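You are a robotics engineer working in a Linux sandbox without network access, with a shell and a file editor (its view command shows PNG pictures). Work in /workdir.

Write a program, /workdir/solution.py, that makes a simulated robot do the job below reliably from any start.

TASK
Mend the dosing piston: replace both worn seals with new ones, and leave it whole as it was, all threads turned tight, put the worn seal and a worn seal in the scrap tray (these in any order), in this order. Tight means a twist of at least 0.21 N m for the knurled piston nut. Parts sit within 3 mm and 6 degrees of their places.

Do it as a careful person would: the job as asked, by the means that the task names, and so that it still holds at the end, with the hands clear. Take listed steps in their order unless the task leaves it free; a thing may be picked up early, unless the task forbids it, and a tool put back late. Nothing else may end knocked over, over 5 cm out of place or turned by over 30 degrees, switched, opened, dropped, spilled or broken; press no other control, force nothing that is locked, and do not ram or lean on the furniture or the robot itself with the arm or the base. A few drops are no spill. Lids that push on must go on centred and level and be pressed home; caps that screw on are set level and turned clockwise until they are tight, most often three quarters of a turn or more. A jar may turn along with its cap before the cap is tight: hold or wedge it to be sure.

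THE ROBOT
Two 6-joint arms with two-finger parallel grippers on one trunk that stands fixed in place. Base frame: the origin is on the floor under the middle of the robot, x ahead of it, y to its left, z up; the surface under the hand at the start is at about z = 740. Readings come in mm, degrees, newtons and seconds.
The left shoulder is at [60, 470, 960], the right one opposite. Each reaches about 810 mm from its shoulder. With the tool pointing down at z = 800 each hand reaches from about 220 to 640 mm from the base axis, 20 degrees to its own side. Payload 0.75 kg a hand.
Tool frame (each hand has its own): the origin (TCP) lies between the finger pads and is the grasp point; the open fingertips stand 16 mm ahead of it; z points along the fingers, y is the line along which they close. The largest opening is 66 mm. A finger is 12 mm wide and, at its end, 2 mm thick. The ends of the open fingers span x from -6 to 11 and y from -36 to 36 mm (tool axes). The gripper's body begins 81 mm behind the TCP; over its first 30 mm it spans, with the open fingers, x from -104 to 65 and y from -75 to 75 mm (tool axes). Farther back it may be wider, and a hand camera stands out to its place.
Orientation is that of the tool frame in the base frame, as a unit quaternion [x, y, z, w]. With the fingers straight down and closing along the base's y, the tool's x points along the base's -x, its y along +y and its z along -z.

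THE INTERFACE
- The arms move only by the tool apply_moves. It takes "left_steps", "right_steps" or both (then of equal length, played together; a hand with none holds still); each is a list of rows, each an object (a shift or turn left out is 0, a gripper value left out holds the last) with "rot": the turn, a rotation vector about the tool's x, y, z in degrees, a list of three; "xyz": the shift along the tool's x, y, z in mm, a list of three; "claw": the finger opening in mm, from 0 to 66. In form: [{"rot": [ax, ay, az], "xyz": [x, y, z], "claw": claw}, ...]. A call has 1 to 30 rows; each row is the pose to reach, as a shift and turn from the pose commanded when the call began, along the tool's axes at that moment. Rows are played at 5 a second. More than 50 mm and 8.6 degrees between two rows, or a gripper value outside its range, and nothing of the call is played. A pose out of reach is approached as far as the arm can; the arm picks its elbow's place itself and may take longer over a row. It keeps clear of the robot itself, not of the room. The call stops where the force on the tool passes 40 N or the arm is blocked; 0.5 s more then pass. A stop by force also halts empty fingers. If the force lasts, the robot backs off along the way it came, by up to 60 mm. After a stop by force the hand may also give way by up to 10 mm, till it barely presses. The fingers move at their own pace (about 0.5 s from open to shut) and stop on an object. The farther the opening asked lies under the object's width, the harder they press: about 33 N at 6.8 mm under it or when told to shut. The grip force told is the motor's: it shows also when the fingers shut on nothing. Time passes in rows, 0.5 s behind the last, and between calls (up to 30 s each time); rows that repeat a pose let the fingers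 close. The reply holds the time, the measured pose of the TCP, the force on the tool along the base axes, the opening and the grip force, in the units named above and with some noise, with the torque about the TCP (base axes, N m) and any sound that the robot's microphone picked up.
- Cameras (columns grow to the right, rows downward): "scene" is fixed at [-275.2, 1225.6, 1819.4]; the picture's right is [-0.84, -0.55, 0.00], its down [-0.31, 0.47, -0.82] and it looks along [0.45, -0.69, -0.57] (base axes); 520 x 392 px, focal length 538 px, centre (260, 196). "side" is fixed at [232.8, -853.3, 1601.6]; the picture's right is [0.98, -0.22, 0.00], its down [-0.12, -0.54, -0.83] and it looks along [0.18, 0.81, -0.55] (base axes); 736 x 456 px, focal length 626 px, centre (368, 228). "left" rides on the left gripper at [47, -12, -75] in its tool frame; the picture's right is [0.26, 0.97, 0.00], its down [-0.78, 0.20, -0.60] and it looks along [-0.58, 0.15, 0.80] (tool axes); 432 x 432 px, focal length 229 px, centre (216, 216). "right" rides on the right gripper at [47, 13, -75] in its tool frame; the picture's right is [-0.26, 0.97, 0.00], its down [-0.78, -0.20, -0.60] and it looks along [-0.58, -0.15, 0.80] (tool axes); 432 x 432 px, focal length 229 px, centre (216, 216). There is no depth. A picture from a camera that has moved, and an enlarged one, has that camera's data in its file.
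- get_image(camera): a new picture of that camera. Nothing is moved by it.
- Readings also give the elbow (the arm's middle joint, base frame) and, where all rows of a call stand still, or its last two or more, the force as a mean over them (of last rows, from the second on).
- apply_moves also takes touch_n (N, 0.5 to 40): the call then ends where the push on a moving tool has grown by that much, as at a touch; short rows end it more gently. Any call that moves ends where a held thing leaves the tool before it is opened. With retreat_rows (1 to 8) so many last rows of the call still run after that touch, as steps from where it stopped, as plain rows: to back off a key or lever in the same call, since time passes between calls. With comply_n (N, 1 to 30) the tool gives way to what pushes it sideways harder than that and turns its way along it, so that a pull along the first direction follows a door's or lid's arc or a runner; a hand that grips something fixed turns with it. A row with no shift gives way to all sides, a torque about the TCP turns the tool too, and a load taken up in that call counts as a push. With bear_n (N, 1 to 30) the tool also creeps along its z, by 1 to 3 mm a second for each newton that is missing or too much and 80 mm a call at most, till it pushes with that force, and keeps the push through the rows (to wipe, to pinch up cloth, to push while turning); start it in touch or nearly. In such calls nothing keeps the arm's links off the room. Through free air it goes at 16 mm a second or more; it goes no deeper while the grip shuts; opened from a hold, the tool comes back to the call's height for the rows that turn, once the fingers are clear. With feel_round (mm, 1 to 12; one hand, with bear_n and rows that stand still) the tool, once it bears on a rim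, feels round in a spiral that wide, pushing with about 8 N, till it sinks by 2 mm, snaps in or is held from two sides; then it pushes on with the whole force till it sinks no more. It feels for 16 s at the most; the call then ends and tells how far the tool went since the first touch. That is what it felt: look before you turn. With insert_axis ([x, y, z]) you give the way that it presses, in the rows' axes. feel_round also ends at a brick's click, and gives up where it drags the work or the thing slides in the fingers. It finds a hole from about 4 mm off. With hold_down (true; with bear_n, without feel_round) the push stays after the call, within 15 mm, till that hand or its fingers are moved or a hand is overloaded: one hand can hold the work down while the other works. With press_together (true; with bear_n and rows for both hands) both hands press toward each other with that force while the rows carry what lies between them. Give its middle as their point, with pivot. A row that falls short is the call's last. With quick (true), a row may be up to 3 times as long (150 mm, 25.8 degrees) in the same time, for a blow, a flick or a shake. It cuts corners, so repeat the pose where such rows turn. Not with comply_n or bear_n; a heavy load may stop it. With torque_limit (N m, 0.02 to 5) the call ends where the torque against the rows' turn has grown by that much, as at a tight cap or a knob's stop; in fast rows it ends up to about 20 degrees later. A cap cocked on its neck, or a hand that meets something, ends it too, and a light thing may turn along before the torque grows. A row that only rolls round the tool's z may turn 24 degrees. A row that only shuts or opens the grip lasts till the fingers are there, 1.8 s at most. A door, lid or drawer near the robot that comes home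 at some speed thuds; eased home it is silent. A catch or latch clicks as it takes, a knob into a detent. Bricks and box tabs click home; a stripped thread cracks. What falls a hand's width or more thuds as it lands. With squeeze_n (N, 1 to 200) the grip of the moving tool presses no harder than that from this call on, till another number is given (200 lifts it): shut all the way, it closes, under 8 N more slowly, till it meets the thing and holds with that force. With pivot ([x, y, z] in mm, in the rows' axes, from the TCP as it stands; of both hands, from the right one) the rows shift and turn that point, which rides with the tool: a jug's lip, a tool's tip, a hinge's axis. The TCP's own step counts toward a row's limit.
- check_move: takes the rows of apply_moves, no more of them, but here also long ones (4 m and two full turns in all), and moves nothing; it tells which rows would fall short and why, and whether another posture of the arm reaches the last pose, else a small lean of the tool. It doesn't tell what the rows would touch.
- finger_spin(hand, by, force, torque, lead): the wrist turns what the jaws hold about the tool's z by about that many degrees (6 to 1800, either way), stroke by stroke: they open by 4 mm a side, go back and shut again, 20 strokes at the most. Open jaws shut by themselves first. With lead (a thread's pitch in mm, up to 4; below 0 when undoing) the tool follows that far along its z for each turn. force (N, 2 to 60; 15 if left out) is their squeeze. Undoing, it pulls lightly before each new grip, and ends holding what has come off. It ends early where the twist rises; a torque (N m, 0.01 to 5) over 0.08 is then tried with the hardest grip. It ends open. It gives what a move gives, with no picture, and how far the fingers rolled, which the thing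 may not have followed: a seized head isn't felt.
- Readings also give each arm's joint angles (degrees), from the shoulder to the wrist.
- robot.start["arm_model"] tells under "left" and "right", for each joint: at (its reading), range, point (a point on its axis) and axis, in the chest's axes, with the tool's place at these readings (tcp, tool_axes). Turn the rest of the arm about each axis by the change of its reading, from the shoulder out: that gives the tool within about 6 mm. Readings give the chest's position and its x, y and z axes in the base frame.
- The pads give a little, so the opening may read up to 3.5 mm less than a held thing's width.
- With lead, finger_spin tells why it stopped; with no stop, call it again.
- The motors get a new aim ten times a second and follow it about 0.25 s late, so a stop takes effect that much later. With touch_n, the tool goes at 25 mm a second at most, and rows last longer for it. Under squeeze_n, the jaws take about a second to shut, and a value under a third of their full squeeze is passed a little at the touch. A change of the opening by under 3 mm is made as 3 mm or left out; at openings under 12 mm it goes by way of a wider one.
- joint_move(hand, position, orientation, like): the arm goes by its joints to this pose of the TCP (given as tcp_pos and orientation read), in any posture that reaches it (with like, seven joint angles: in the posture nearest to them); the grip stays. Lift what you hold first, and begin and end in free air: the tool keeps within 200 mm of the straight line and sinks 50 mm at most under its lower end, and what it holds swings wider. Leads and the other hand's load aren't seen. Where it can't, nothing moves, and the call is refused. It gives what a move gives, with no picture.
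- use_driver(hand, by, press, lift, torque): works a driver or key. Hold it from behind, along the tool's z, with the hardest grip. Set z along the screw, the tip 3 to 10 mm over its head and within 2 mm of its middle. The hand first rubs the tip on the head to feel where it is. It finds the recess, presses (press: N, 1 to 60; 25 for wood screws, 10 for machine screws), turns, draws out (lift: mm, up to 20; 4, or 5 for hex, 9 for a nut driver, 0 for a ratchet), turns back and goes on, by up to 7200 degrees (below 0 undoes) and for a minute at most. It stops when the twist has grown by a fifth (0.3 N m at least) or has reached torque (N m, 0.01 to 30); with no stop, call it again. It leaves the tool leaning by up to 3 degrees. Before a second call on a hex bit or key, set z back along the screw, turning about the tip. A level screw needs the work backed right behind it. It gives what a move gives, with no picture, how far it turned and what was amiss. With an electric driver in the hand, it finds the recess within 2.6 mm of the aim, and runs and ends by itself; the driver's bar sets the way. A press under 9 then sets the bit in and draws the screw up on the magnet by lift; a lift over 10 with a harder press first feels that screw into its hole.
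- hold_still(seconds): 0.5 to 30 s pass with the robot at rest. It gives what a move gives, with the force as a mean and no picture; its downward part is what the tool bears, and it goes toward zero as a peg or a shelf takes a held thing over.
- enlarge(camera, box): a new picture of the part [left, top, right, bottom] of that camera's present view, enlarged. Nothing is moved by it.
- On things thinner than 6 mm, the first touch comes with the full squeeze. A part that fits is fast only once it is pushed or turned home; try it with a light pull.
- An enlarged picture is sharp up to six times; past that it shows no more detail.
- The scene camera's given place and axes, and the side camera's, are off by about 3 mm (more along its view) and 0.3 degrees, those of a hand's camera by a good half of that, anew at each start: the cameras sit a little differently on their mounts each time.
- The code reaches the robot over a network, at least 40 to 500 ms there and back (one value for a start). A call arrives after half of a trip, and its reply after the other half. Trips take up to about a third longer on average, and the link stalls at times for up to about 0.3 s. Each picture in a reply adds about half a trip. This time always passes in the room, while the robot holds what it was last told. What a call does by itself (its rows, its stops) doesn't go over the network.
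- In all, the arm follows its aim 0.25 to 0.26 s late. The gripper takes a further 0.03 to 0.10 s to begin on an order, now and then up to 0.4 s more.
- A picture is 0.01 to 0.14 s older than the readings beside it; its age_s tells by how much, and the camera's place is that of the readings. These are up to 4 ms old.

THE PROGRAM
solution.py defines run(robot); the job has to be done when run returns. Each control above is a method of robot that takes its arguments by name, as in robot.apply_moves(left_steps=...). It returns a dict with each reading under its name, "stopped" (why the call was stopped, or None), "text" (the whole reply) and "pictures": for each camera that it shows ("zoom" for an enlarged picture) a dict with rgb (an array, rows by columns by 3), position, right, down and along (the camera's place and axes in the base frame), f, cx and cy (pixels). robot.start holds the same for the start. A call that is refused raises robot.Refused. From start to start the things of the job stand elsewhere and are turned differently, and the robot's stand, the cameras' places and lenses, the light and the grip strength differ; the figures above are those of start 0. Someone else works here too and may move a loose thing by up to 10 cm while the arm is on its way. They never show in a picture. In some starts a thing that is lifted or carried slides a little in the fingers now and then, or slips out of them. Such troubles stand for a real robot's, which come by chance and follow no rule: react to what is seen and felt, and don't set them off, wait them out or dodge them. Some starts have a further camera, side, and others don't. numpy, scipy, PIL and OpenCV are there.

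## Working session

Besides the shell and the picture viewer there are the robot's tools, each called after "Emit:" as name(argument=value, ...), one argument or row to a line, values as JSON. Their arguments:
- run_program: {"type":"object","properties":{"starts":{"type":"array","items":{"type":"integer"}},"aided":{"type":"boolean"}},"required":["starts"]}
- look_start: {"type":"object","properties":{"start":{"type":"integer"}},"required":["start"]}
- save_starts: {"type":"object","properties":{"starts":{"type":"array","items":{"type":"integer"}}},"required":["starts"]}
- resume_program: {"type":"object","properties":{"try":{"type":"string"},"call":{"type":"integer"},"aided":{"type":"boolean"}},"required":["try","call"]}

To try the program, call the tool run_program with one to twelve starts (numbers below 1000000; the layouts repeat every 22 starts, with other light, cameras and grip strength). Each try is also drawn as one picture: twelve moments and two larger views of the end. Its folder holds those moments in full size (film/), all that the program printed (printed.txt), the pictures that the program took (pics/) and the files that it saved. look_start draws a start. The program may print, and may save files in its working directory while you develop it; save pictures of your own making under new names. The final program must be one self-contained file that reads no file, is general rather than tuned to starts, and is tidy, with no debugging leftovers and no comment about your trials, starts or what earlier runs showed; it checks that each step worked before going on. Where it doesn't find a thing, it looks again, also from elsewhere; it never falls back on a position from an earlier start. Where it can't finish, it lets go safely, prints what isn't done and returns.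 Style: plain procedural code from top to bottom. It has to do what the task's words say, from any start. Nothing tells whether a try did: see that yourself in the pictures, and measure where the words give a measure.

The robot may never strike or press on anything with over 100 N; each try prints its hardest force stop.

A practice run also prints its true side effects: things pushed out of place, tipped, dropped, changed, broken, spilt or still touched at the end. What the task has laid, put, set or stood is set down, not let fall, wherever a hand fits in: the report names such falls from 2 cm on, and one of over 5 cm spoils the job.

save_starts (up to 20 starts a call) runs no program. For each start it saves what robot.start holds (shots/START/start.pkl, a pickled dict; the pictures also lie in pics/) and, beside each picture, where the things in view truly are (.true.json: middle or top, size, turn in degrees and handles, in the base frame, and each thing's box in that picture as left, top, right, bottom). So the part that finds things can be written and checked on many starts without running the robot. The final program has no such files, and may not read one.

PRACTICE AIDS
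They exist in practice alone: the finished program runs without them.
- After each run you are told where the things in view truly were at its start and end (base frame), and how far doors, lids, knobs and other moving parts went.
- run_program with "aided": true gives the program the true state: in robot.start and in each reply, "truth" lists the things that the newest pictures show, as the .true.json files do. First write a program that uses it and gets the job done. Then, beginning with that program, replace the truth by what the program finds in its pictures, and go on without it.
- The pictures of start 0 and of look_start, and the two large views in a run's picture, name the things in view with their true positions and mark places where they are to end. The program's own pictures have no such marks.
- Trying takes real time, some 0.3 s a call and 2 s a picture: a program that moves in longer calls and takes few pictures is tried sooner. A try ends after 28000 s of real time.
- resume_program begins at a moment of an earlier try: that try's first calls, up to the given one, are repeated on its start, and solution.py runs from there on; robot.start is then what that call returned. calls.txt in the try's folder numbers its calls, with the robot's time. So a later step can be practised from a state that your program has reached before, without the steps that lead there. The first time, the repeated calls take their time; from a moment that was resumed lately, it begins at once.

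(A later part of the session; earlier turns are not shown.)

```bash
cd /workdir; ls; ls exp runs; cat exp/lib0.py exp/vis0.py
```

```text
an1.py
an2.py
an3.py
an4.py
exp
grid.py
kin.py
mont.py
pics
runs
shots
solution.py
start0
tools_list.py
tools_reach.py
v
exp:
e1.py
e2.py
e3.py
e4.py
e5.py
lib0.py
lib1.py
lib2.py
vis0.py

runs:
003_start4
004_start4
005_start4
006_start26
006_start4
007_start4
008_start0
008_start22
008_start44
import numpy as np, cv2, pickle
from scipy.spatial.transform import Rotation as Rot
np.set_printoptions(precision=2,suppress=True,linewidth=200)
LOG=[]
S={}
SH={'left':np.array([60,470,960.]),'right':np.array([60,-470,960.])}
def pose(r,h): return np.array(r[h+'_tcp_pos'],float),Rot.from_quat(r[h+'_orientation']).as_matrix()
def init(robot):
    S['robot']=robot; S['r']=robot.start
    S['cmd']={h:pose(robot.start,h) for h in SH}
def rv(R): return np.degrees(Rot.from_matrix(R).as_rotvec())
def Rv(v): return Rot.from_rotvec(np.radians(v)).as_matrix()
def down(h,p,lean=0,roll=0):
    d=np.array([p[0]-SH[h][0],p[1]-SH[h][1],0]);d/=np.linalg.norm(d)
    x=-d;z=np.array([0,0,-1.]);R=np.c_[x,np.cross(z,x),z]
    return Rv([0,0,roll])@R@Rv([0,-lean,0])
def call(name,**k):
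    r=getattr(S['robot'],name)(**k)
    if 'clock' in r: S['r']=r
    LOG.append((name,k,{a:b for a,b in r.items() if a!='pictures'},{c:{a:b for a,b in p.items()} for c,p in r.get('pictures',{}).items()},{h:S['cmd'][h] for h in SH},{a:b for a,b in S['r'].items() if a not in('pictures','truth')}))
    return r
def go(h,p,R,claw=None,step=30,hold=0,**k):
    p0,R0=S['cmd'][h]; p=np.array(p,float)
    d=R0.T@(p-p0); w=rv(R0.T@R)
    n=int(max(1,np.ceil(np.linalg.norm(d)/step),np.ceil(np.linalg.norm(w)/8)))
    rows=[{'xyz':(d*(i+1)/n).tolist(),'rot':(w*(i+1)/n).tolist()} for i in range(n)]
    rows+=[dict(rows[-1]) for _ in range(hold)]
    if claw is not None:
        for x in rows: x['claw']=claw
    S['cmd'][h]=(p,R)
    return call('apply_moves',**{h+'_steps':rows},**k)
def rep(h,tag=''):
    r=S['r'];p,R=pose(r,h);pc,Rc=S['cmd'][h]
    print(tag,'t',r['clock'],'p',p,'dp',p-pc,'dR',rv(R@Rc.T),'F',r[h+'_contact_force'],'T',r[h+'_ft_torque'],'w',r[h+'_gripper_width'],r[h+'_finger_force'],'q',r[h+'_joint angles'],r['stopped'] or '')
def project(c,P):
    d=np.asarray(P,float)-c['position']
    return np.stack([c['cx']+c['f']*(d@c['right'])/(d@c['along']),c['cy']+c['f']*(d@c['down'])/(d@c['along'])],-1)
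def dump(): pickle.dump(LOG,open('log.pkl','wb'))
def thing(name,r=None):
    return [np.array(t.get('centre',t.get('top'))) for t in (r or S['robot'].start)['truth'] if t['name']==name]
import numpy as np, cv2
from scipy.spatial.transform import Rotation as Rot
def Rv(v): return Rot.from_rotvec(np.radians(v)).as_matrix()
def rv(R): return np.degrees(Rot.from_matrix(R).as_rotvec())
def project(c,P):
    d=np.asarray(P,float)-c['position']; z=d@c['along']
    return np.stack([c['cx']-.5+c['f']*(d@c['right'])/z,c['cy']-.5+c['f']*(d@c['down'])/z],-1)
def ray(c,uv):
    uv=np.asarray(uv,float)
    return c['along']+(uv[...,:1]+.5-c['cx'])/c['f']*c['right']+(uv[...,1:]+.5-c['cy'])/c['f']*c['down']
def onplane(c,uv,z):
    d=ray(c,uv); return c['position']+d*((z-c['position'][2])/d[...,2:])
def circle(r,z,n=None):
    n=n or int(max(24,r*3.5)); a=np.arange(n)*2*np.pi/n
    return np.c_[r*np.cos(a),r*np.sin(a),np.full(n,z),-np.sin(a),np.cos(a),np.zeros(n)]
def line(a,b,step=2.5):
    a=np.array(a,float);b=np.array(b,float);L=np.linalg.norm(b-a);n=int(L/step)+1
    t=(np.arange(n)+.5)/n
    return np.c_[a+t[:,None]*(b-a),np.tile((b-a)/L,(n,1))]
def hidden(P,eye,rings,boxes=()):
    d=eye-P; out=np.zeros(len(P),bool); dz=np.where(np.abs(d[:,2])<1e-9,1e-9,d[:,2])
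    for r,ri,z0,z1 in rings:
        ta=(z0-P[:,2])/dz;tb=(z1-P[:,2])/dz
        t0=np.clip(np.minimum(ta,tb),0,1);t1=np.clip(np.maximum(ta,tb),0,1)
        tm=np.clip(-(P[:,:2]*d[:,:2]).sum(1)/((d[:,:2]**2).sum(1)+1e-9),t0,t1)
        rad=lambda t:np.hypot(*(P[:,:2]+t[:,None]*d[:,:2]).T)
        out|=(t1>t0+1e-4)&(rad(tm)<r-.05)&(np.maximum(rad(t0),rad(t1))>ri+.05)
    for lo,hi in boxes:
        dd=np.where(np.abs(d)<1e-9,1e-9,d)
        ta=(np.array(lo)+.05-P)/dd;tb=(np.array(hi)-.05-P)/dd
        out|=np.maximum(np.minimum(ta,tb).max(1),0)<np.minimum(np.maximum(ta,tb).min(1),1)
    return out
def feat(pic,s=0.8):
    return cv2.GaussianBlur(np.log(pic['rgb'].astype(np.float32)+25),(0,0),s)
def sample(im,uv):
    return cv2.remap(im,uv[...,0].astype(np.float32),uv[...,1].astype(np.float32),cv2.INTER_LINEAR,borderMode=cv2.BORDER_REPLICATE)
def visible(pic,model,c,R,mask=None):
    E=model['edges']; eye=R.T@(pic['position']-c)
    ok=~hidden(E[:,:3],eye,model['rings'],model.get('boxes',()))
    P=E[:,:3]@R.T+c; uv=project(pic,P); t=project(pic,P+.1*E[:,3:6]@R.T)-uv
    t/=np.linalg.norm(t,axis=1)[:,None]; H,W=pic['rgb'].shape[:2]
    ok&=(uv>3).all(1)&(uv[:,0]<W-4)&(uv[:,1]<H-4)
    if mask is not None: ok[ok]&=~mask[uv[ok,1].round().astype(int),uv[ok,0].round().astype(int)]
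    return np.flatnonzero(ok),uv[ok],np.c_[t[ok,1],-t[ok,0]]
def match(F,uv,n,L):
    s=np.arange(-L-1,L+1.01,.5); t=np.c_[-n[:,1],n[:,0]]
    pr=sum(sample(F,uv[:,None]+s[None,:,None]*n[:,None]+k*t[:,None]) for k in(-2,-1,0,1,2))/5
    g=pr[:,2:]-pr[:,:-2]; m=g.mean(2,keepdims=True)
    g=np.sqrt(m[...,0]**2+3*((g-m)**2).sum(2)); s=s[1:-1]
    pk=np.zeros_like(g); pk[:,1:-1]=np.where((g[:,1:-1]>=g[:,2:])&(g[:,1:-1]>g[:,:-2]),g[:,1:-1],0)
    j=np.argmax(pk/(pk+.12)*np.exp(-.5*(s/(.6*L))**2),1).clip(1,len(s)-2); i=np.arange(len(j))
    a,b,c=g[i,j-1],g[i,j],g[i,j+1]
    off=s[j]+.25*np.clip((a-c)/np.minimum(a-2*b+c,-1e-6),-1,1)
    st=pk[i,j]
    return off,st**2/(st**2+.035**2)
def refine(pic,F,model,c,R,Ls=(8,6,4,3,2.5,2.5),mask=None,prior=None):
    c0,R0=c,R
    for L in Ls:
        idx,uv,n=visible(pic,model,c,R,mask)
        if len(idx)<8: return c,R,0,None
        off,w=match(F,uv,n,L); tgt=uv+off[:,None]*n; X=model['edges'][idx,:3]
        for it in range(4):
            Q=X@R.T; u=project(pic,Q+c); e=((tgt-u)*n).sum(1)
            Jp=np.stack([((project(pic,Q+c+.01*a)-u)*n).sum(1)/.01 for a in np.eye(3)],1)
            Jm=np.c_[Jp,np.radians(np.cross(Q,Jp))]
            ww=w/(1+(e/(.22*L))**2)
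            sg=np.array(prior if prior is not None else [30,30,30,10,10,10.])
            A=Jm.T@(Jm*ww[:,None])/4+np.diag(1/sg**2)
            d=np.linalg.solve(A,Jm.T@(ww*e)/4+np.r_[c0-c,rv(R0@R.T)]/sg**2)
            c=c+d[:3];R=Rv(d[3:])@R
    return c,R,float((w*np.exp(-.5*(e/.8)**2)).mean()),dict(idx=idx,tgt=tgt,n=n,w=ww,e=e,sd=np.sqrt(np.diag(np.linalg.inv(A))))
def search(pic,model,c,R,spread,mask=None,N=3000,keep=4,seed=0):
    rng=np.random.default_rng(seed); spread=np.array(spread,float)
    idx,uv,n=visible(pic,model,c,R,mask); X=model['edges'][idx,:3]
    px=pic['f']/((c-pic['position'])@pic['along'])
    D=np.zeros((1,6)); H,W=pic['rgb'].shape[:2]
    for k,(sh,blur) in enumerate(((1,.8),(.3,.6),(.12,.35),(.05,.2))):
        s=max(1,blur*px); F=feat(pic,s)
        gx=cv2.Sobel(F,-1,1,0)*s/8;gy=cv2.Sobel(F,-1,0,1)*s/8
        def dot(a,b): ma=a.mean(2);mb=b.mean(2); return ma*mb+3*((a*b).sum(2)-3*ma*mb)
        A,B,C=dot(gx,gx),dot(gx,gy),dot(gy,gy); m=A+C+.03**2
        T=np.dstack([(A-C)/m,2*B/m])
        D=np.vstack([D,D[rng.integers(len(D),size=N)]+rng.uniform(-1,1,(N,6))*spread*sh])
        Rs=Rot.from_rotvec(np.radians(D[:,3:])).as_matrix()@R
        u=project(pic,np.einsum('kij,nj->kni',Rs,X)+c+D[:,None,:3])
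        t=sample(T,u)
        sc=(t[...,0]*(n[:,0]**2-n[:,1]**2)+t[...,1]*2*n[:,0]*n[:,1]).mean(1)
        D=D[np.argsort(-sc)[:(60,30,15,keep)[k]]]
    return [(c+d[:3],Rv(d[3:])@R) for d in D]
def draw(pic,model,c,R,k=2,info=None):
    im=cv2.resize(pic['rgb'][:,:,::-1],None,fx=k,fy=k,interpolation=cv2.INTER_CUBIC)
    idx,uv,n=visible(pic,model,c,R)
    for u in uv: cv2.circle(im,tuple((((u+.5)*k-.5)*16).astype(int)),16,(0,255,0),-1,cv2.LINE_AA,4)
    return im
```

```bash
cd /workdir; cat exp/lib1.py exp/lib2.py exp/e4.py; cat grid.py; cat shots/4/pics/*scene*.true.json | head -c 3000
```

```text
J=[0,1,3,4,5,6]
class Arm:
    def __init__(s,start,h):
        m=start['arm_model'][h]
        s.at=np.array(m['at'])[J]; s.pt=np.array(m['point'])[J]+[0,0,960]; s.ax=np.array(m['axis'])[J]; s.ax/=np.linalg.norm(s.ax,axis=1)[:,None]
        s.p=np.array(m['tcp'])+[0,0,960]; s.R=Rot.from_matrix(np.array(m['tool_axes']).T).as_matrix()
    def fk(s,q,jac=False):
        A=np.eye(3);t=np.zeros(3);ax=[];pt=[]
        for j in range(6):
            ax.append(A@s.ax[j]);pt.append(A@s.pt[j]+t)
            B=Rv(s.ax[j]*(q[j]-s.at[j]))
            t=t+A@(s.pt[j]-B@s.pt[j]);A=A@B
        p=A@s.p+t;R=A@s.R
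        if jac:
            ax=np.array(ax);pt=np.array(pt)
            return p,R,np.vstack([np.radians(np.cross(ax,p-pt)).T,ax.T])
        return p,R
    def ik(s,p,R,q):
        q=np.array(q,float)
        for i in range(50):
            p0,R0,Jm=s.fk(q,True)
            e=np.r_[p-p0,rv(R@R0.T)]
            d=np.linalg.solve(Jm,e); m=np.abs(d).max()+1e-12
            q+=d*min(1,10/m)
            if m<1e-4: break
        return q
def setup(robot,arm_start=None):
    init(robot)
    S['arm']={h:Arm(arm_start or robot.start,h) for h in SH}
    S['edge']={h:np.array([[.35,1.8,-.1,.2,.85,.28],[-.3,.2,-1.25,-.2,.45,-.28]]) for h in SH}
def qnow(h):
    r=S['r']; q=np.array(r[h+'_joint angles'])[J]; p,R=pose(r,h)
    p0,R0,Jm=S['arm'][h].fk(q,True)
    W=np.array([10,10,10,15,15,15.])
    d=np.linalg.lstsq(np.vstack([Jm*W[:,None],np.eye(6)*20]),np.r_[np.r_[p-p0,rv(R@R0.T)]*W,np.zeros(6)],rcond=None)[0]
    return q+d
def servo(h,p,R,n=4,tol=.5,verbose=True,**k):
    A=S['arm'][h]; E=S['edge'][h]
    for i in range(n):
        q=qnow(h); qt=A.ik(p,R,q); d=qt-q
        pn,Rn=pose(S['r'],h)
        if np.linalg.norm(pn-p)<tol and np.linalg.norm(rv(Rn@R.T))<.4: break
        mv=np.abs(d)>[.04,.05,.08,.08,.08,.2]
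        qc=np.where(mv,qt-np.where(d>0,E[1],E[0]),q-E.mean(0))
        go(h,*A.fk(qc),**k)
        q2=qnow(h); e=q2-qc
        for j in range(6):
            if mv[j]:
                s=int(d[j]>0); moved=(q2[j]-q[j])*np.sign(d[j])>.07
                de=e[j]-E[s,j]
                E[s,j]+=de*(.8 if moved else 1)
                if abs(d[j])>3: E[1-s,j]+=de*.5
        if verbose: print('   servo',i,'err',pose(S['r'],h)[0]-p,'d',d,'res',q2-qt,'E',E[0],E[1])
def zoom_at(cam,P,half,c=None):
    if c is None: c=camera(cam)
    u=project(c,P)+.5; r=max(half*c['f']/((P-c['position'])@c['along']),c['cy']/6)
    u=np.clip(u,r,np.array([c['cx'],c['cy']])*2-r)
    return call('enlarge',camera=cam,box=[int(u[0]-r),int(u[1]-r),int(u[0]+r),int(u[1]+r)])['pictures']['zoom']
def camera(cam):
    if cam not in SH: return S['cams'][cam]
    p,R=pose(S['r'],cam); s=1 if cam=='left' else -1
    return dict(position=p+R@[47,-12.5*s,-75],right=R@[.255*s,.967,0],down=R@[-.776,.204*s,-.597],along=R@[-.577,.152*s,.802],f=229.2,cx=216,cy=216)
def fit(pic,M,c,R,spread):
    F=feat(pic)
    res=[refine(pic,F,M,c,R,(4,3,2.5,2.5)) for c,R in search(pic,M,c,R,spread)]
    return max(res,key=lambda x:x[2])
FULL=dict(edges=np.vstack([circle(14.9,-.8),circle(5.2,-.8),circle(15,-16),circle(22.2,-16),circle(25,-28),circle(25,-37),circle(25,-55),circle(25,-64),circle(23,-72.5)]),
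 rings=[(14.9,5.2,-16,-.8),(23,0,-27,-16.8),(25,0,-28.5,-27.5),(24.5,0,-54,-38),(25,0,-37.5,-36.5),(25,0,-55.5,-54.5),(25,0,-64.5,-63.5),(23,0,-72.5,-28)])
def level(R):
    z=R[:,2]; a=np.cross([0,0,1],z); return Rv(a/np.linalg.norm(a)*np.degrees(np.arccos(z[2])))
OUT=open('log.txt','w')
def log(*a): print(*a,file=OUT,flush=True)
def rep(h,tag=''):
    r=S['r'];p,R=pose(r,h)
    log(tag,'t',r['clock'],'p',p,'e',qnow(h)-S['qc'][h],'F',r[h+'_contact_force'],'T',r[h+'_ft_torque'],'w',r[h+'_gripper_width'],r[h+'_finger_force'],'q7',r[h+'_joint angles'][6],r['stopped'] or '')
def band(h,q):
    a=np.radians(q[1]+11.3); b=np.radians(q[1]+q[2]); c=np.radians(q[1]+q[2]+q[4])
    up=306*np.sin(a); fo=300*np.sin(b); to=200*np.sin(c)
    sh=1.3*(up+.8*fo+.2*to)/465; el=.65*(fo+.3*to)/297
    return np.array([0,sh,el,0,0.3*to/200,0]),np.array([.32,.82,.6,.25,.27,.28])
def play(h,qs,claw=None,**k):
    A=S['arm'][h]; p0,R0=S['cmd'][h]; rows=[]
    for i,q in enumerate(qs):
        p,R=A.fk(q); rows.append({'xyz':(R0.T@(p-p0)).tolist(),'rot':rv(R0.T@R).tolist()})
        if claw is not None: rows[-1]['claw']=claw[i] if hasattr(claw,'__len__') else claw
    S['cmd'][h]=(p,R); S['qc'][h]=np.array(qs[-1])
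    return call('apply_moves',**{h+'_steps':rows},**k)
def sync(h,p,R):
    call('joint_move',hand=h,position=list(map(float,p)),orientation=Rot.from_matrix(R).as_quat().tolist()); S['cmd'][h]=(np.array(p,float),R); S['qc'][h]=S['arm'][h].ik(p,R,qnow(h))
def glide(h,p,R,claw=None,last=1.5,step=30,**k):
    A=S['arm'][h]; q0=qnow(h); p0,R0=A.fk(q0); p=np.array(p,float)
    w=rv(R@R0.T); D=max(np.linalg.norm(p-p0),np.linalg.norm(w)*5,1e-3)
    rem=[0]; s=last
    while rem[-1]+s<D*.97: rem.append(rem[-1]+s); s=min(step,s*2)
    qs=[];q=q0; sg=np.zeros(6); ref=q0.copy()
    for x in rem[::-1]:
        t=1-x/D; q=A.ik(p0+t*(p-p0),Rv(w*t)@R0,q)
        mv=np.abs(q-ref)>.05; sg[mv]=np.sign(q-ref)[mv]; ref[mv]=q[mv]
        c,b=band(h,q); qs.append(q-c+sg*b)
    r=play(h,qs,claw,**k)
    log('  glide',r['clock'],'err',pose(r,h)[0]-p,'res',qnow(h)-q,'sg',sg,r['stopped'] or '')
    return r
def trim(h,p,R,n=3,tol=.5):
    A=S['arm'][h]
    for i in range(n):
        q=qnow(h); pn,Rn=pose(S['r'],h); e=p-pn
        if np.hypot(*e[:2])<tol and abs(e[2])<2*tol: break
        Jm=A.fk(q,True)[2]
        use=[3,4]+([2] if abs(e[2])>2*tol else [])
        d=np.zeros(6); m=3 if len(use)==3 else 2
        d[use]=np.linalg.solve(Jm[:m][:,use],e[:m])
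        c,b=band(h,q); sg=np.sign(d)*(np.abs(d)>.05)
        play(h,[q+d*np.abs(sg)-c+sg*b])
        log('      trim err',pose(S['r'],h)[0]-p,'d',d,'got',qnow(h)-q)
def relax(h,claw=None,n=1,**k):
    q=qnow(h); return play(h,[q-band(h,q)[0]]*n,claw,**k)
def roll(h,steps,**k):
    rows=[{'rot':[0,0,a],'xyz':[0,0,z],'claw':c} for a,z,c in steps]
    p,R=S['cmd'][h]; a,z,c=steps[-1]; S['cmd'][h]=(p+R[:,2]*z,R@Rv([0,0,a]))
    q=S['qc'][h].copy(); q[5]+=a*(-1 if h=='left' else 1); S['qc'][h]=S['arm'][h].ik(*S['cmd'][h],q)
    return call('apply_moves',**{h+'_steps':rows},**k)
def run(robot):
    setup(robot); h='left'; S['cams']=robot.start['pictures']; S['qc']={x:qnow(x) for x in SH}
    P=np.array([442,113,880.])
    go('right',[300,-300,1050],S['cmd']['right'][1])
    R=down(h,P)
    sync(h,P+[0,0,90],R)
    glide(h,P+[0,0,45],R)
    c,A,q,_=fit(zoom_at(h,P-[0,0,30],50),FULL,P,np.eye(3),[10,10,10,6,6,0]); A=level(A); log(c,rv(A),q)
    glide(h,c+A@[0,0,25],A@R)
    c,A,q,_=fit(zoom_at(h,c-[0,0,25],45),FULL,c,A,[3,3,3,2,2,0]); A=level(A); log(c,rv(A),q)
    c=c-A@R@[1.9,.3,0]
    glide(h,c+A@[0,0,3],A@R,claw=45); trim(h,c+A@[0,0,3],A@R); relax(h)
    zoom_at('scene',P,45); rep(h)
    roll(h,[(144*(i+1)/6,0,42) for i in range(6)]); rep(h,'wound')
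    try:
        for k in range(14):
            r=roll(h,[(0,0,0)]*3+[(-24*(i+1),-1.5*24*(i+1)/360,0) for i in range(12)]); rep(h,f'turn{k}')
            if k>=5:
                q=qnow(h); p0,R0=pose(S['r'],h)
                glide(h,p0+A@[0,0,10],R0,last=5); rep(h,'pull')
                if pose(S['r'],h)[0][2]-p0[2]>6: break
            relax(h); rep(h,'relaxed')
            r=roll(h,[(0,0,40)]*2+[(24*(i+1),0,40) for i in range(12)]); rep(h,f'back{k}')
            if k%2: zoom_at('scene',P,30)
        zoom_at('scene',P,45)
        p0,R0=pose(S['r'],h)
        glide(h,p0+A@[0,0,25],R0)
        zoom_at('scene',P,45)
        zoom_at(h,pose(S['r'],h)[0],45)
    except robot.Refused as e: log('refused',e)
    dump()
import cv2,numpy as np,sys
def grid(ims,cols,name,size=None,labels=None):
    ims=[cv2.imread(i) if isinstance(i,str) else i for i in ims]
    if size: ims=[cv2.resize(i,(int(i.shape[1]*size/i.shape[0]),size),interpolation=cv2.INTER_AREA) for i in ims]
    H=max(i.shape[0] for i in ims);W=max(i.shape[1] for i in ims)
    rows=(len(ims)+cols-1)//cols
    o=np.zeros((rows*H,cols*W,3),np.uint8)
    for k,i in enumerate(ims):
        y,x=k//cols*H,k%cols*W
        o[y:y+i.shape[0],x:x+i.shape[1]]=i
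        if labels: cv2.putText(o,str(labels[k]),(x+4,y+16),0,0.5,(0,255,255),1,cv2.LINE_AA)
    cv2.imwrite(name,o,[1,90])
if __name__=='__main__':
    d=sys.argv[1];cols=int(sys.argv[2]);size=int(sys.argv[3])
    import glob
    f=[glob.glob(f'{d}/pics/{int(a):03d}_*.png')[0] for a in sys.argv[4:]]
    grid(f,cols,'/workdir/v/a.jpg',size or None,[x.split('/')[-1] for x in f])
{"time_s": 0.0, "things": [{"name": "new seal", "centre": [324.0, 54.0, 745.0], "size": [50.0, 48.0, 11.0], "yaw": 142.0, "tilt": 0, "foot_top_z": [740.0, 751.0], "box": [237, 325, 269, 348]}, {"name": "guide ring", "centre": [442.0, 113.0, 834.0], "size": [49.0, 47.0, 16.0], "yaw": -90.0, "tilt": 0, "foot_top_z": [826.0, 842.0], "box": [263, 249, 292, 262]}, {"name": "new seal", "centre": [502.0, -10.0, 745.0], "size": [50.0, 48.0, 11.0], "yaw": 66.0, "tilt": 0, "foot_top_z": [740.0, 751.0], "box": [340, 302, 370, 321]}, {"name": "follower plate", "centre": [442.0, 113.0, 858.0], "size": [46.0, 44.0, 11.0], "yaw": -90.0, "tilt": 0, "foot_top_z": [853.0, 864.0], "box": [264, 233, 291, 247]}, {"name": "knurled piston nut", "centre": [442.0, 113.0, 872.0], "size": [30.0, 29.0, 16.0], "yaw": -90.0, "tilt": 0, "foot_top_z": [864.0, 880.0], "box": [269, 224, 287, 239]}, {"name": "worn seal", "centre": [442.0, 113.0, 820.0], "size": [50.0, 48.0, 11.0], "yaw": -90.0, "tilt": 0, "foot_top_z": [815.0, 826.0], "box": [263, 258, 292, 268]}, {"name": "worn seal", "centre": [442.0, 113.0, 847.0], "size": [50.0, 48.0, 11.0], "yaw": -90.0, "tilt": 0, "foot_top_z": [842.0, 853.0], "box": [263, 241, 292, 253]}, {"name": "scrap", "top": [426.0, 218.0, 744.0], "size": [94.0, 134.0], "yaw": -92.0}, {"name": "white spares box left front ear", "centre": [330.0, -165.0, 741.0], "handles": [[307.0, -176.0, 741.0]], "moves":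 "turns", "axis": [0.0, 1.0, 0.0], "pivot": [359.0, -165.0, 741.0], "now": -0.0, "shut_open": [90.0, 0.0], "box": [363, 382, 397, 392]}, {"name": "white spares box left side", "centre": [422.0, -165.0, 741.0], "moves": "turns", "axis": [1.0, 0.0, 0.0], "pivot": [422.0, -191.0, 741.0], "now": -0.0, "shut_open": [90.0, 0.0], "box": [374, 345, 454, 392]}, {"name": "white spares box left back ear", "centre": [514.0, -165.0, 741.0], "handles": [[536.0, -175.0, 741.0]], "moves": "turns", "axis": [0.0, -1.0, 0.0], "pivot": [486.0, -165.0, 741.0], "now": 0.0, "shut_open": [90.0, 0.0], "box": [422, 334, 469, 358]}, {"name": "white spares box front wall", "centre": [330.0, -272.0, 741.0], "moves": "turns", "axis": [0.0, 1.0, 0.0], "pivot": [356.0, -272.0, 741.0], "now": -0.0, "shut_open": [90.0, 0.0]}, {"name": "white spares box wall top", "centre": [301.0, -272.0, 741.0], "moves": "turns", "axis": [0.0, 1.0, 0.0], "pivot": [305.0, -272.0, 741.0], "now": -0.0, "shut_open": [90.0, 0.0]}, {"name": "white spares box inner wall", "centre": [273.0, -272.0, 741.0], "handles": [[256.0, -272.0, 741.0]], "moves": "turns", "axis": [0.0, 1.0, 0.0], "pivot": [298.0, -272.0, 741.0], "now": -0.0, "shut_open": [90.0, 0.0]}, {"name": "white spares box", "centre": [422.0, -272.0, 741.0], "size": [163.0, 133.0, 3.0], "yaw": -90.0, "tilt": 0, "foot_top_z": [740.0, 743.0], "box": [416, 357, 520, 392]}, {"name": "white spares box back wall", "centre": [515.0, -272.0, 741.0], "moves": "turns", "axis": [0.0, -1.0, 0.0], "pivot": [489.0, -272.0, 741.0], "now": -0.0, "shut_open": [90.0
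```

View /workdir/start0/pics/000_scene.png

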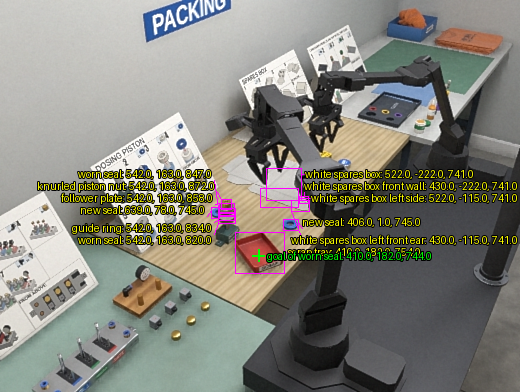

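```bash
cd /workdir; ls runs/007_start4 runs/007_start4/pics; cat runs/007_start4/calls.txt | cut -c1-150 | tail -30; cat runs/007_start4/log.txt | cut -c1-220; python3 - <<'E'
import pickle
s=pickle.load(open('shots/4/start.pkl','rb'))
print(s.keys()); print(s['arm_model']['left'])
E
```

```text
runs/007_start4:
calls.txt
film
film.png
log.pkl
log.txt
pics
printed.txt
solution.py

runs/007_start4/pics:
000_left.json
000_left.png
000_right.json
000_right.png
000_scene.json
000_scene.png
000_side.json
000_side.png
005_zoom.json
005_zoom.png
007_zoom.json
007_zoom.png
014_zoom.json
014_zoom.png
024_zoom.json
024_zoom.png
033_zoom.json
033_zoom.png
044_zoom.json
044_zoom.png
053_zoom.json
053_zoom.png
055_zoom.json
055_zoom.png
056_zoom.json
056_zoom.png
16 23.1 s apply_moves
17 26.9 s apply_moves
18 27.8 s apply_moves
19 31.4 s apply_moves
20 31.5 s enlarge
21 35.3 s apply_moves
22 36.2 s apply_moves
23 39.8 s apply_moves
24 43.7 s apply_moves
25 44.5 s apply_moves
26 48.1 s apply_moves
27 48.2 s enlarge
28 52.1 s apply_moves
29 53.0 s apply_moves
30 56.6 s apply_moves
31 60.5 s apply_moves
32 61.5 s apply_moves
33 62.3 s apply_moves
34 66.1 s apply_moves
35 66.2 s enlarge
36 70.1 s apply_moves
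37 71.3 s apply_moves
38 72.1 s apply_moves
39 75.7 s apply_moves
40 79.5 s apply_moves
41 80.5 s apply_moves
42 80.6 s enlarge
43 82.3 s apply_moves
44 82.4 s enlarge
45 82.5 s enlarge
  glide 5.6 err [-0.4 -0.3 -1.4] res [ 0.05  0.04  0.2   0.01 -0.22 -0.02] sg [-1.  1.  1.  0. -1. -1.] 
[441.73 110.92 884.26] [-0.07 -2.3   0.  ] 0.6669508664155483
  glide 7.6 err [ 0.78 -0.25  0.36] res [ 0.01  0.08 -0.22 -0.13  0.06  0.27] sg [ 1. -1.  1. -1. -1.  1.] 
[441.19 110.71 884.02] [ 0.   -2.23  0.  ] 0.6463981881743055
  glide 9.6 err [-0.96 -0.3  -1.16] res [-0.02 -0.07  0.35  0.3  -0.33 -0.23] sg [ 0.  1.  1.  1. -1. -1.] 
      trim err [ 0.34 -0.1   1.44] d [ 0.    0.   -0.23 -0.26  0.17  0.  ] got [ 0.03  0.02 -0.53 -0.41  0.52 -0.01]
      trim err [ 0.54 -0.1  -0.46] d [ 0.    0.    0.28  0.05 -0.3   0.  ] got [-0.01  0.02  0.33 -0.01 -0.52 -0.04]
      trim err [-1.56  0.1  -0.66] d [0.   0.   0.   0.09 0.13 0.  ] got [-0.01  0.01 -0.01  0.43  0.47  0.04]
 t 13.0 p [440.9 109.1 886.5] e [ 0.    1.28  0.65 -0.01 -0.08  0.  ] F [0.9, -1.1, -0.2] T [0.02, 0.07, 0.01] w 45.0 0.1 q7 1.0 
wound t 14.9 p [441.5 109.2 886.7] e [ 0.01  1.29  0.6  -0.17 -0.12  0.64] F [0.8, -1.1, -0.7] T [0.02, -0.08, -0.01] w 42.0 0.1 q7 -142.3 
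turn0 t 18.7 p [441.  108.6 888. ] e [ 0.07  1.28  0.6  -0.11 -0.14 -0.81] F [0.2, -0.5, -1.1] T [0.05, -0.37, -0.04] w 29.0 33.2 q7 144.2 
relaxed t 19.5 p [441.  108.5 888. ] e [ 0.01  1.3   0.63 -0.01  0.    0.16] F [0.6, -1.2, -1.0] T [0.06, -0.04, 0.02] w 29.0 32.6 q7 144.4 
back0 t 23.1 p [441.1 108.1 888.4] e [-0.02  1.25  0.65  0.13 -0.11  0.75] F [0.5, 0.1, -0.4] T [-0.01, -0.02, 0.05] w 40.0 0.0 q7 -143.0 
turn1 t 26.9 p [441.3 107.9 889.7] e [ 0.06  1.27  0.58 -0.08 -0.1  -0.62] F [3.2, -2.6, 2.4] T [0.1, 0.23, -0.07] w 29.0 33.0 q7 143.6 
relaxed t 27.8 p [441.3 108.  889.7] e [-0.04  1.29  0.65  0.09  0.02  0.22] F [-0.5, 0.0, 0.4] T [-0.06, 0.03, -0.02] w 29.0 33.4 q7 143.8 
back1 t 31.4 p [441.4 107.9 890. ] e [-0.03  1.28  0.61  0.05  0.02  0.49] F [0.0, 0.1, -0.2] T [0.0, -0.02, 0.0] w 40.0 0.0 q7 -143.9 
turn2 t 35.3 p [441.3 108.5 891.1] e [ 0.01  1.25  0.68 -0.15  0.06 -0.63] F [-0.6, 0.3, 1.3] T [0.05, 0.05, -0.04] w 29.0 32.5 q7 143.0 
relaxed t 36.2 p [441.3 108.5 891.2] e [-0.    1.3   0.6   0.    0.07  0.22] F [0.1, -0.7, -0.2] T [0.04, 0.04, 0.03] w 29.0 32.3 q7 143.2 
back2 t 39.8 p [441.  108.7 891.4] e [-0.02  1.27  0.63  0.06  0.15  0.52] F [-0.5, 0.9, -0.6] T [0.04, 0.01, 0.02] w 40.0 0.0 q7 -144.5 
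turn3 t 43.7 p [441.1 108.8 892.6] e [ 0.01  1.26  0.64 -0.07  0.11 -0.52] F [-2.0, 1.4, -2.6] T [0.03, -0.02, -0.07] w 29.0 33.2 q7 142.4 
relaxed t 44.5 p [441.1 108.7 892.6] e [ 0.01  1.31  0.62 -0.01  0.02  0.16] F [0.9, -0.8, -1.8] T [0.1, 0.04, 0.06] w 29.0 33.4 q7 142.6 
back3 t 48.1 p [441.5 109.1 893.8] e [ 0.    1.26  0.47 -0.15  0.24  0.65] F [0.2, 1.0, -0.2] T [0.0, -0.02, 0.0] w 40.0 0.0 q7 -144.9 
turn4 t 52.1 p [441.  108.1 894.8] e [ 0.07  1.23  0.57 -0.01 -0.02 -0.71] F [1.2, -1.3, 2.0] T [0.14, 0.13, -0.05] w 29.2 33.0 q7 141.7 
relaxed t 53.0 p [441.  108.1 894.9] e [-0.    1.28  0.64  0.    0.02  0.31] F [0.7, -2.1, 2.2] T [0.1, 0.13, -0.02] w 29.2 32.9 q7 142.0 
back4 t 56.6 p [441.4 108.3 895.1] e [ 0.    1.24  0.67 -0.13 -0.04  0.76] F [0.9, -0.2, 0.3] T [0.02, 0.03, 0.02] w 40.1 0.1 q7 -145.5 
turn5 t 60.5 p [441.  107.6 896. ] e [ 0.04  1.31  0.61 -0.   -0.04 -0.32] F [1.6, -1.5, -2.1] T [0.03, -0.04, -0.08] w 29.0 32.8 q7 141.4 
  glide 61.5 err [ 0.29  0.9  -7.69] res [-0.11  0.58  0.47  0.03 -0.64  0.13] sg [ 0. -1. -1.  0.  1.  0.] 
pull t 61.5 p [440.9 108.5 898.3] e [-0.11  2.69  1.71  0.03 -0.9   0.13] F [1.0, 0.0, -20.8] T [-0.14, -0.15, -0.04] w 29.2 33.0 q7 141.5 
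relaxed t 62.3 p [441.2 108.4 898.1] e [-0.02  1.33  0.62  0.03 -0.07 -0.01] F [2.1, -0.7, -2.4] T [0.02, 0.27, -0.05] w 29.0 33.0 q7 141.5 
back5 t 66.1 p [440.8 109.3 898.4] e [-0.03  1.27  0.67 -0.06  0.13  0.27] F [-0.7, 0.8, 0.6] T [0.03, 0.04, 0.03] w 40.0 0.0 q7 -146.2 
turn6 t 70.1 p [441.2 108.4 899.3] e [ 0.03  1.28  0.7  -0.11 -0.18 -0.88] F [0.0, 0.0, 0.2] T [0.01, 0.09, -0.08] w 29.0 32.9 q7 140.6 
  glide 71.3 err [-0.01  0.6  -7.49] res [-0.09  0.54  0.5   0.11 -0.67  0.28] sg [ 0. -1. -1.  0.  1.  1.] 
pull t 71.3 p [440.8 109.  901.8] e [-0.09  2.65  1.75  0.11 -0.93  0.  ] F [1.5, -0.5, -20.1] T [-0.14, -0.18, -0.02] w 29.0 32.9 q7 141.0 
relaxed t 72.1 p [441.1 108.9 901.6] e [-0.01  1.32  0.65 -0.   -0.08 -0.  ] F [0.2, 0.9, -3.8] T [-0.02, 0.09, -0.02] w 28.8 32.7 q7 141.0 
back6 t 75.7 p [440.7 109.3 901.8] e [-0.04  1.28  0.66  0.07  0.07  0.61] F [-0.8, 1.1, -2.5] T [-0.02, -0.04, 0.06] w 39.8 0.1 q7 -146.4 
turn7 t 79.5 p [441.2 108.7 903.2] e [-0.04  1.29  0.61  0.07 -0.1  -0.76] F [1.2, -0.4, -0.1] T [0.06, -0.02, -0.04] w 28.9 33.1 q7 140.2 
  glide 80.5 err [ 0.79 -0.4   0.61] res [-0.05  0.15 -0.39  0.05  0.23 -0.11] sg [ 0. -1. -1.  0.  1.  0.] 
pull t 80.5 p [441.6 108.3 913.8] e [-0.05  2.27  0.85  0.05 -0.04 -0.11] F [0.0, -0.1, -2.6] T [0.01, -0.03, 0.06] w 28.9 32.6 q7 140.1 
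  glide 82.3 err [0.77 0.3  2.02] res [-0.09 -0.04 -0.32  0.02  0.26 -0.07] sg [ 1. -1. -1.  0.  1.  0.] 
dict_keys(['stopped', 'text', 'clock', 'left_tcp_pos', 'left_orientation', 'left_contact_force', 'left_ft_torque', 'left_gripper_width', 'left_finger_force', 'left_joint angles', 'left_elbow', 'right_tcp_pos', 'right_orientation', 'right_contact_force', 'right_ft_torque', 'right_gripper_width', 'right_finger_force', 'right_joint angles', 'right_elbow', 'chest position', 'chest axes', 'pictures', 'arm_model'])
{'at': [48.87, -3.44, 0.0, 75.38, 0.04, 109.04, 48.7], 'range': [[-175.0, 175.0], [-104.0, 70.0], [0.0, 0.0], [2.0, 178.0], [-175.0, 175.0], [-105.0, 126.0], [-175.0, 175.0]], 'point': [[60.0, 470.0, -48.0], [60.0, 470.0, 0.0], [60.0, 470.0, 0.0], [87.2, 438.8, 303.0], [212.3, 295.6, 365.0], [274.9, 224.0, 396.0], [273.6, 225.3, 291.3]], 'axis': [[0.0, 0.0, -1.0], [0.7532, 0.6578, 0.0], [0.0, 0.0, 0.0], [0.7532, 0.6578, 0.0], [-0.6254, 0.7161, -0.31], [0.7534, 0.6576, -0.0007], [0.0118, -0.0124, 0.9999]], 'slides': [False, False, False, False, False, False, False], 'tcp': [272.6, 226.4, 196.3], 'tool_axes': [[-0.9999, 0.0023, 0.011], [0.0025, 0.9999, 0.0124], [-0.011, 0.0124, -0.9999]]}
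```

```bash
cd /workdir; python3 grid.py runs/007_start4 3 432 5 7 14 53 55 56
```

```text
(no output)
```

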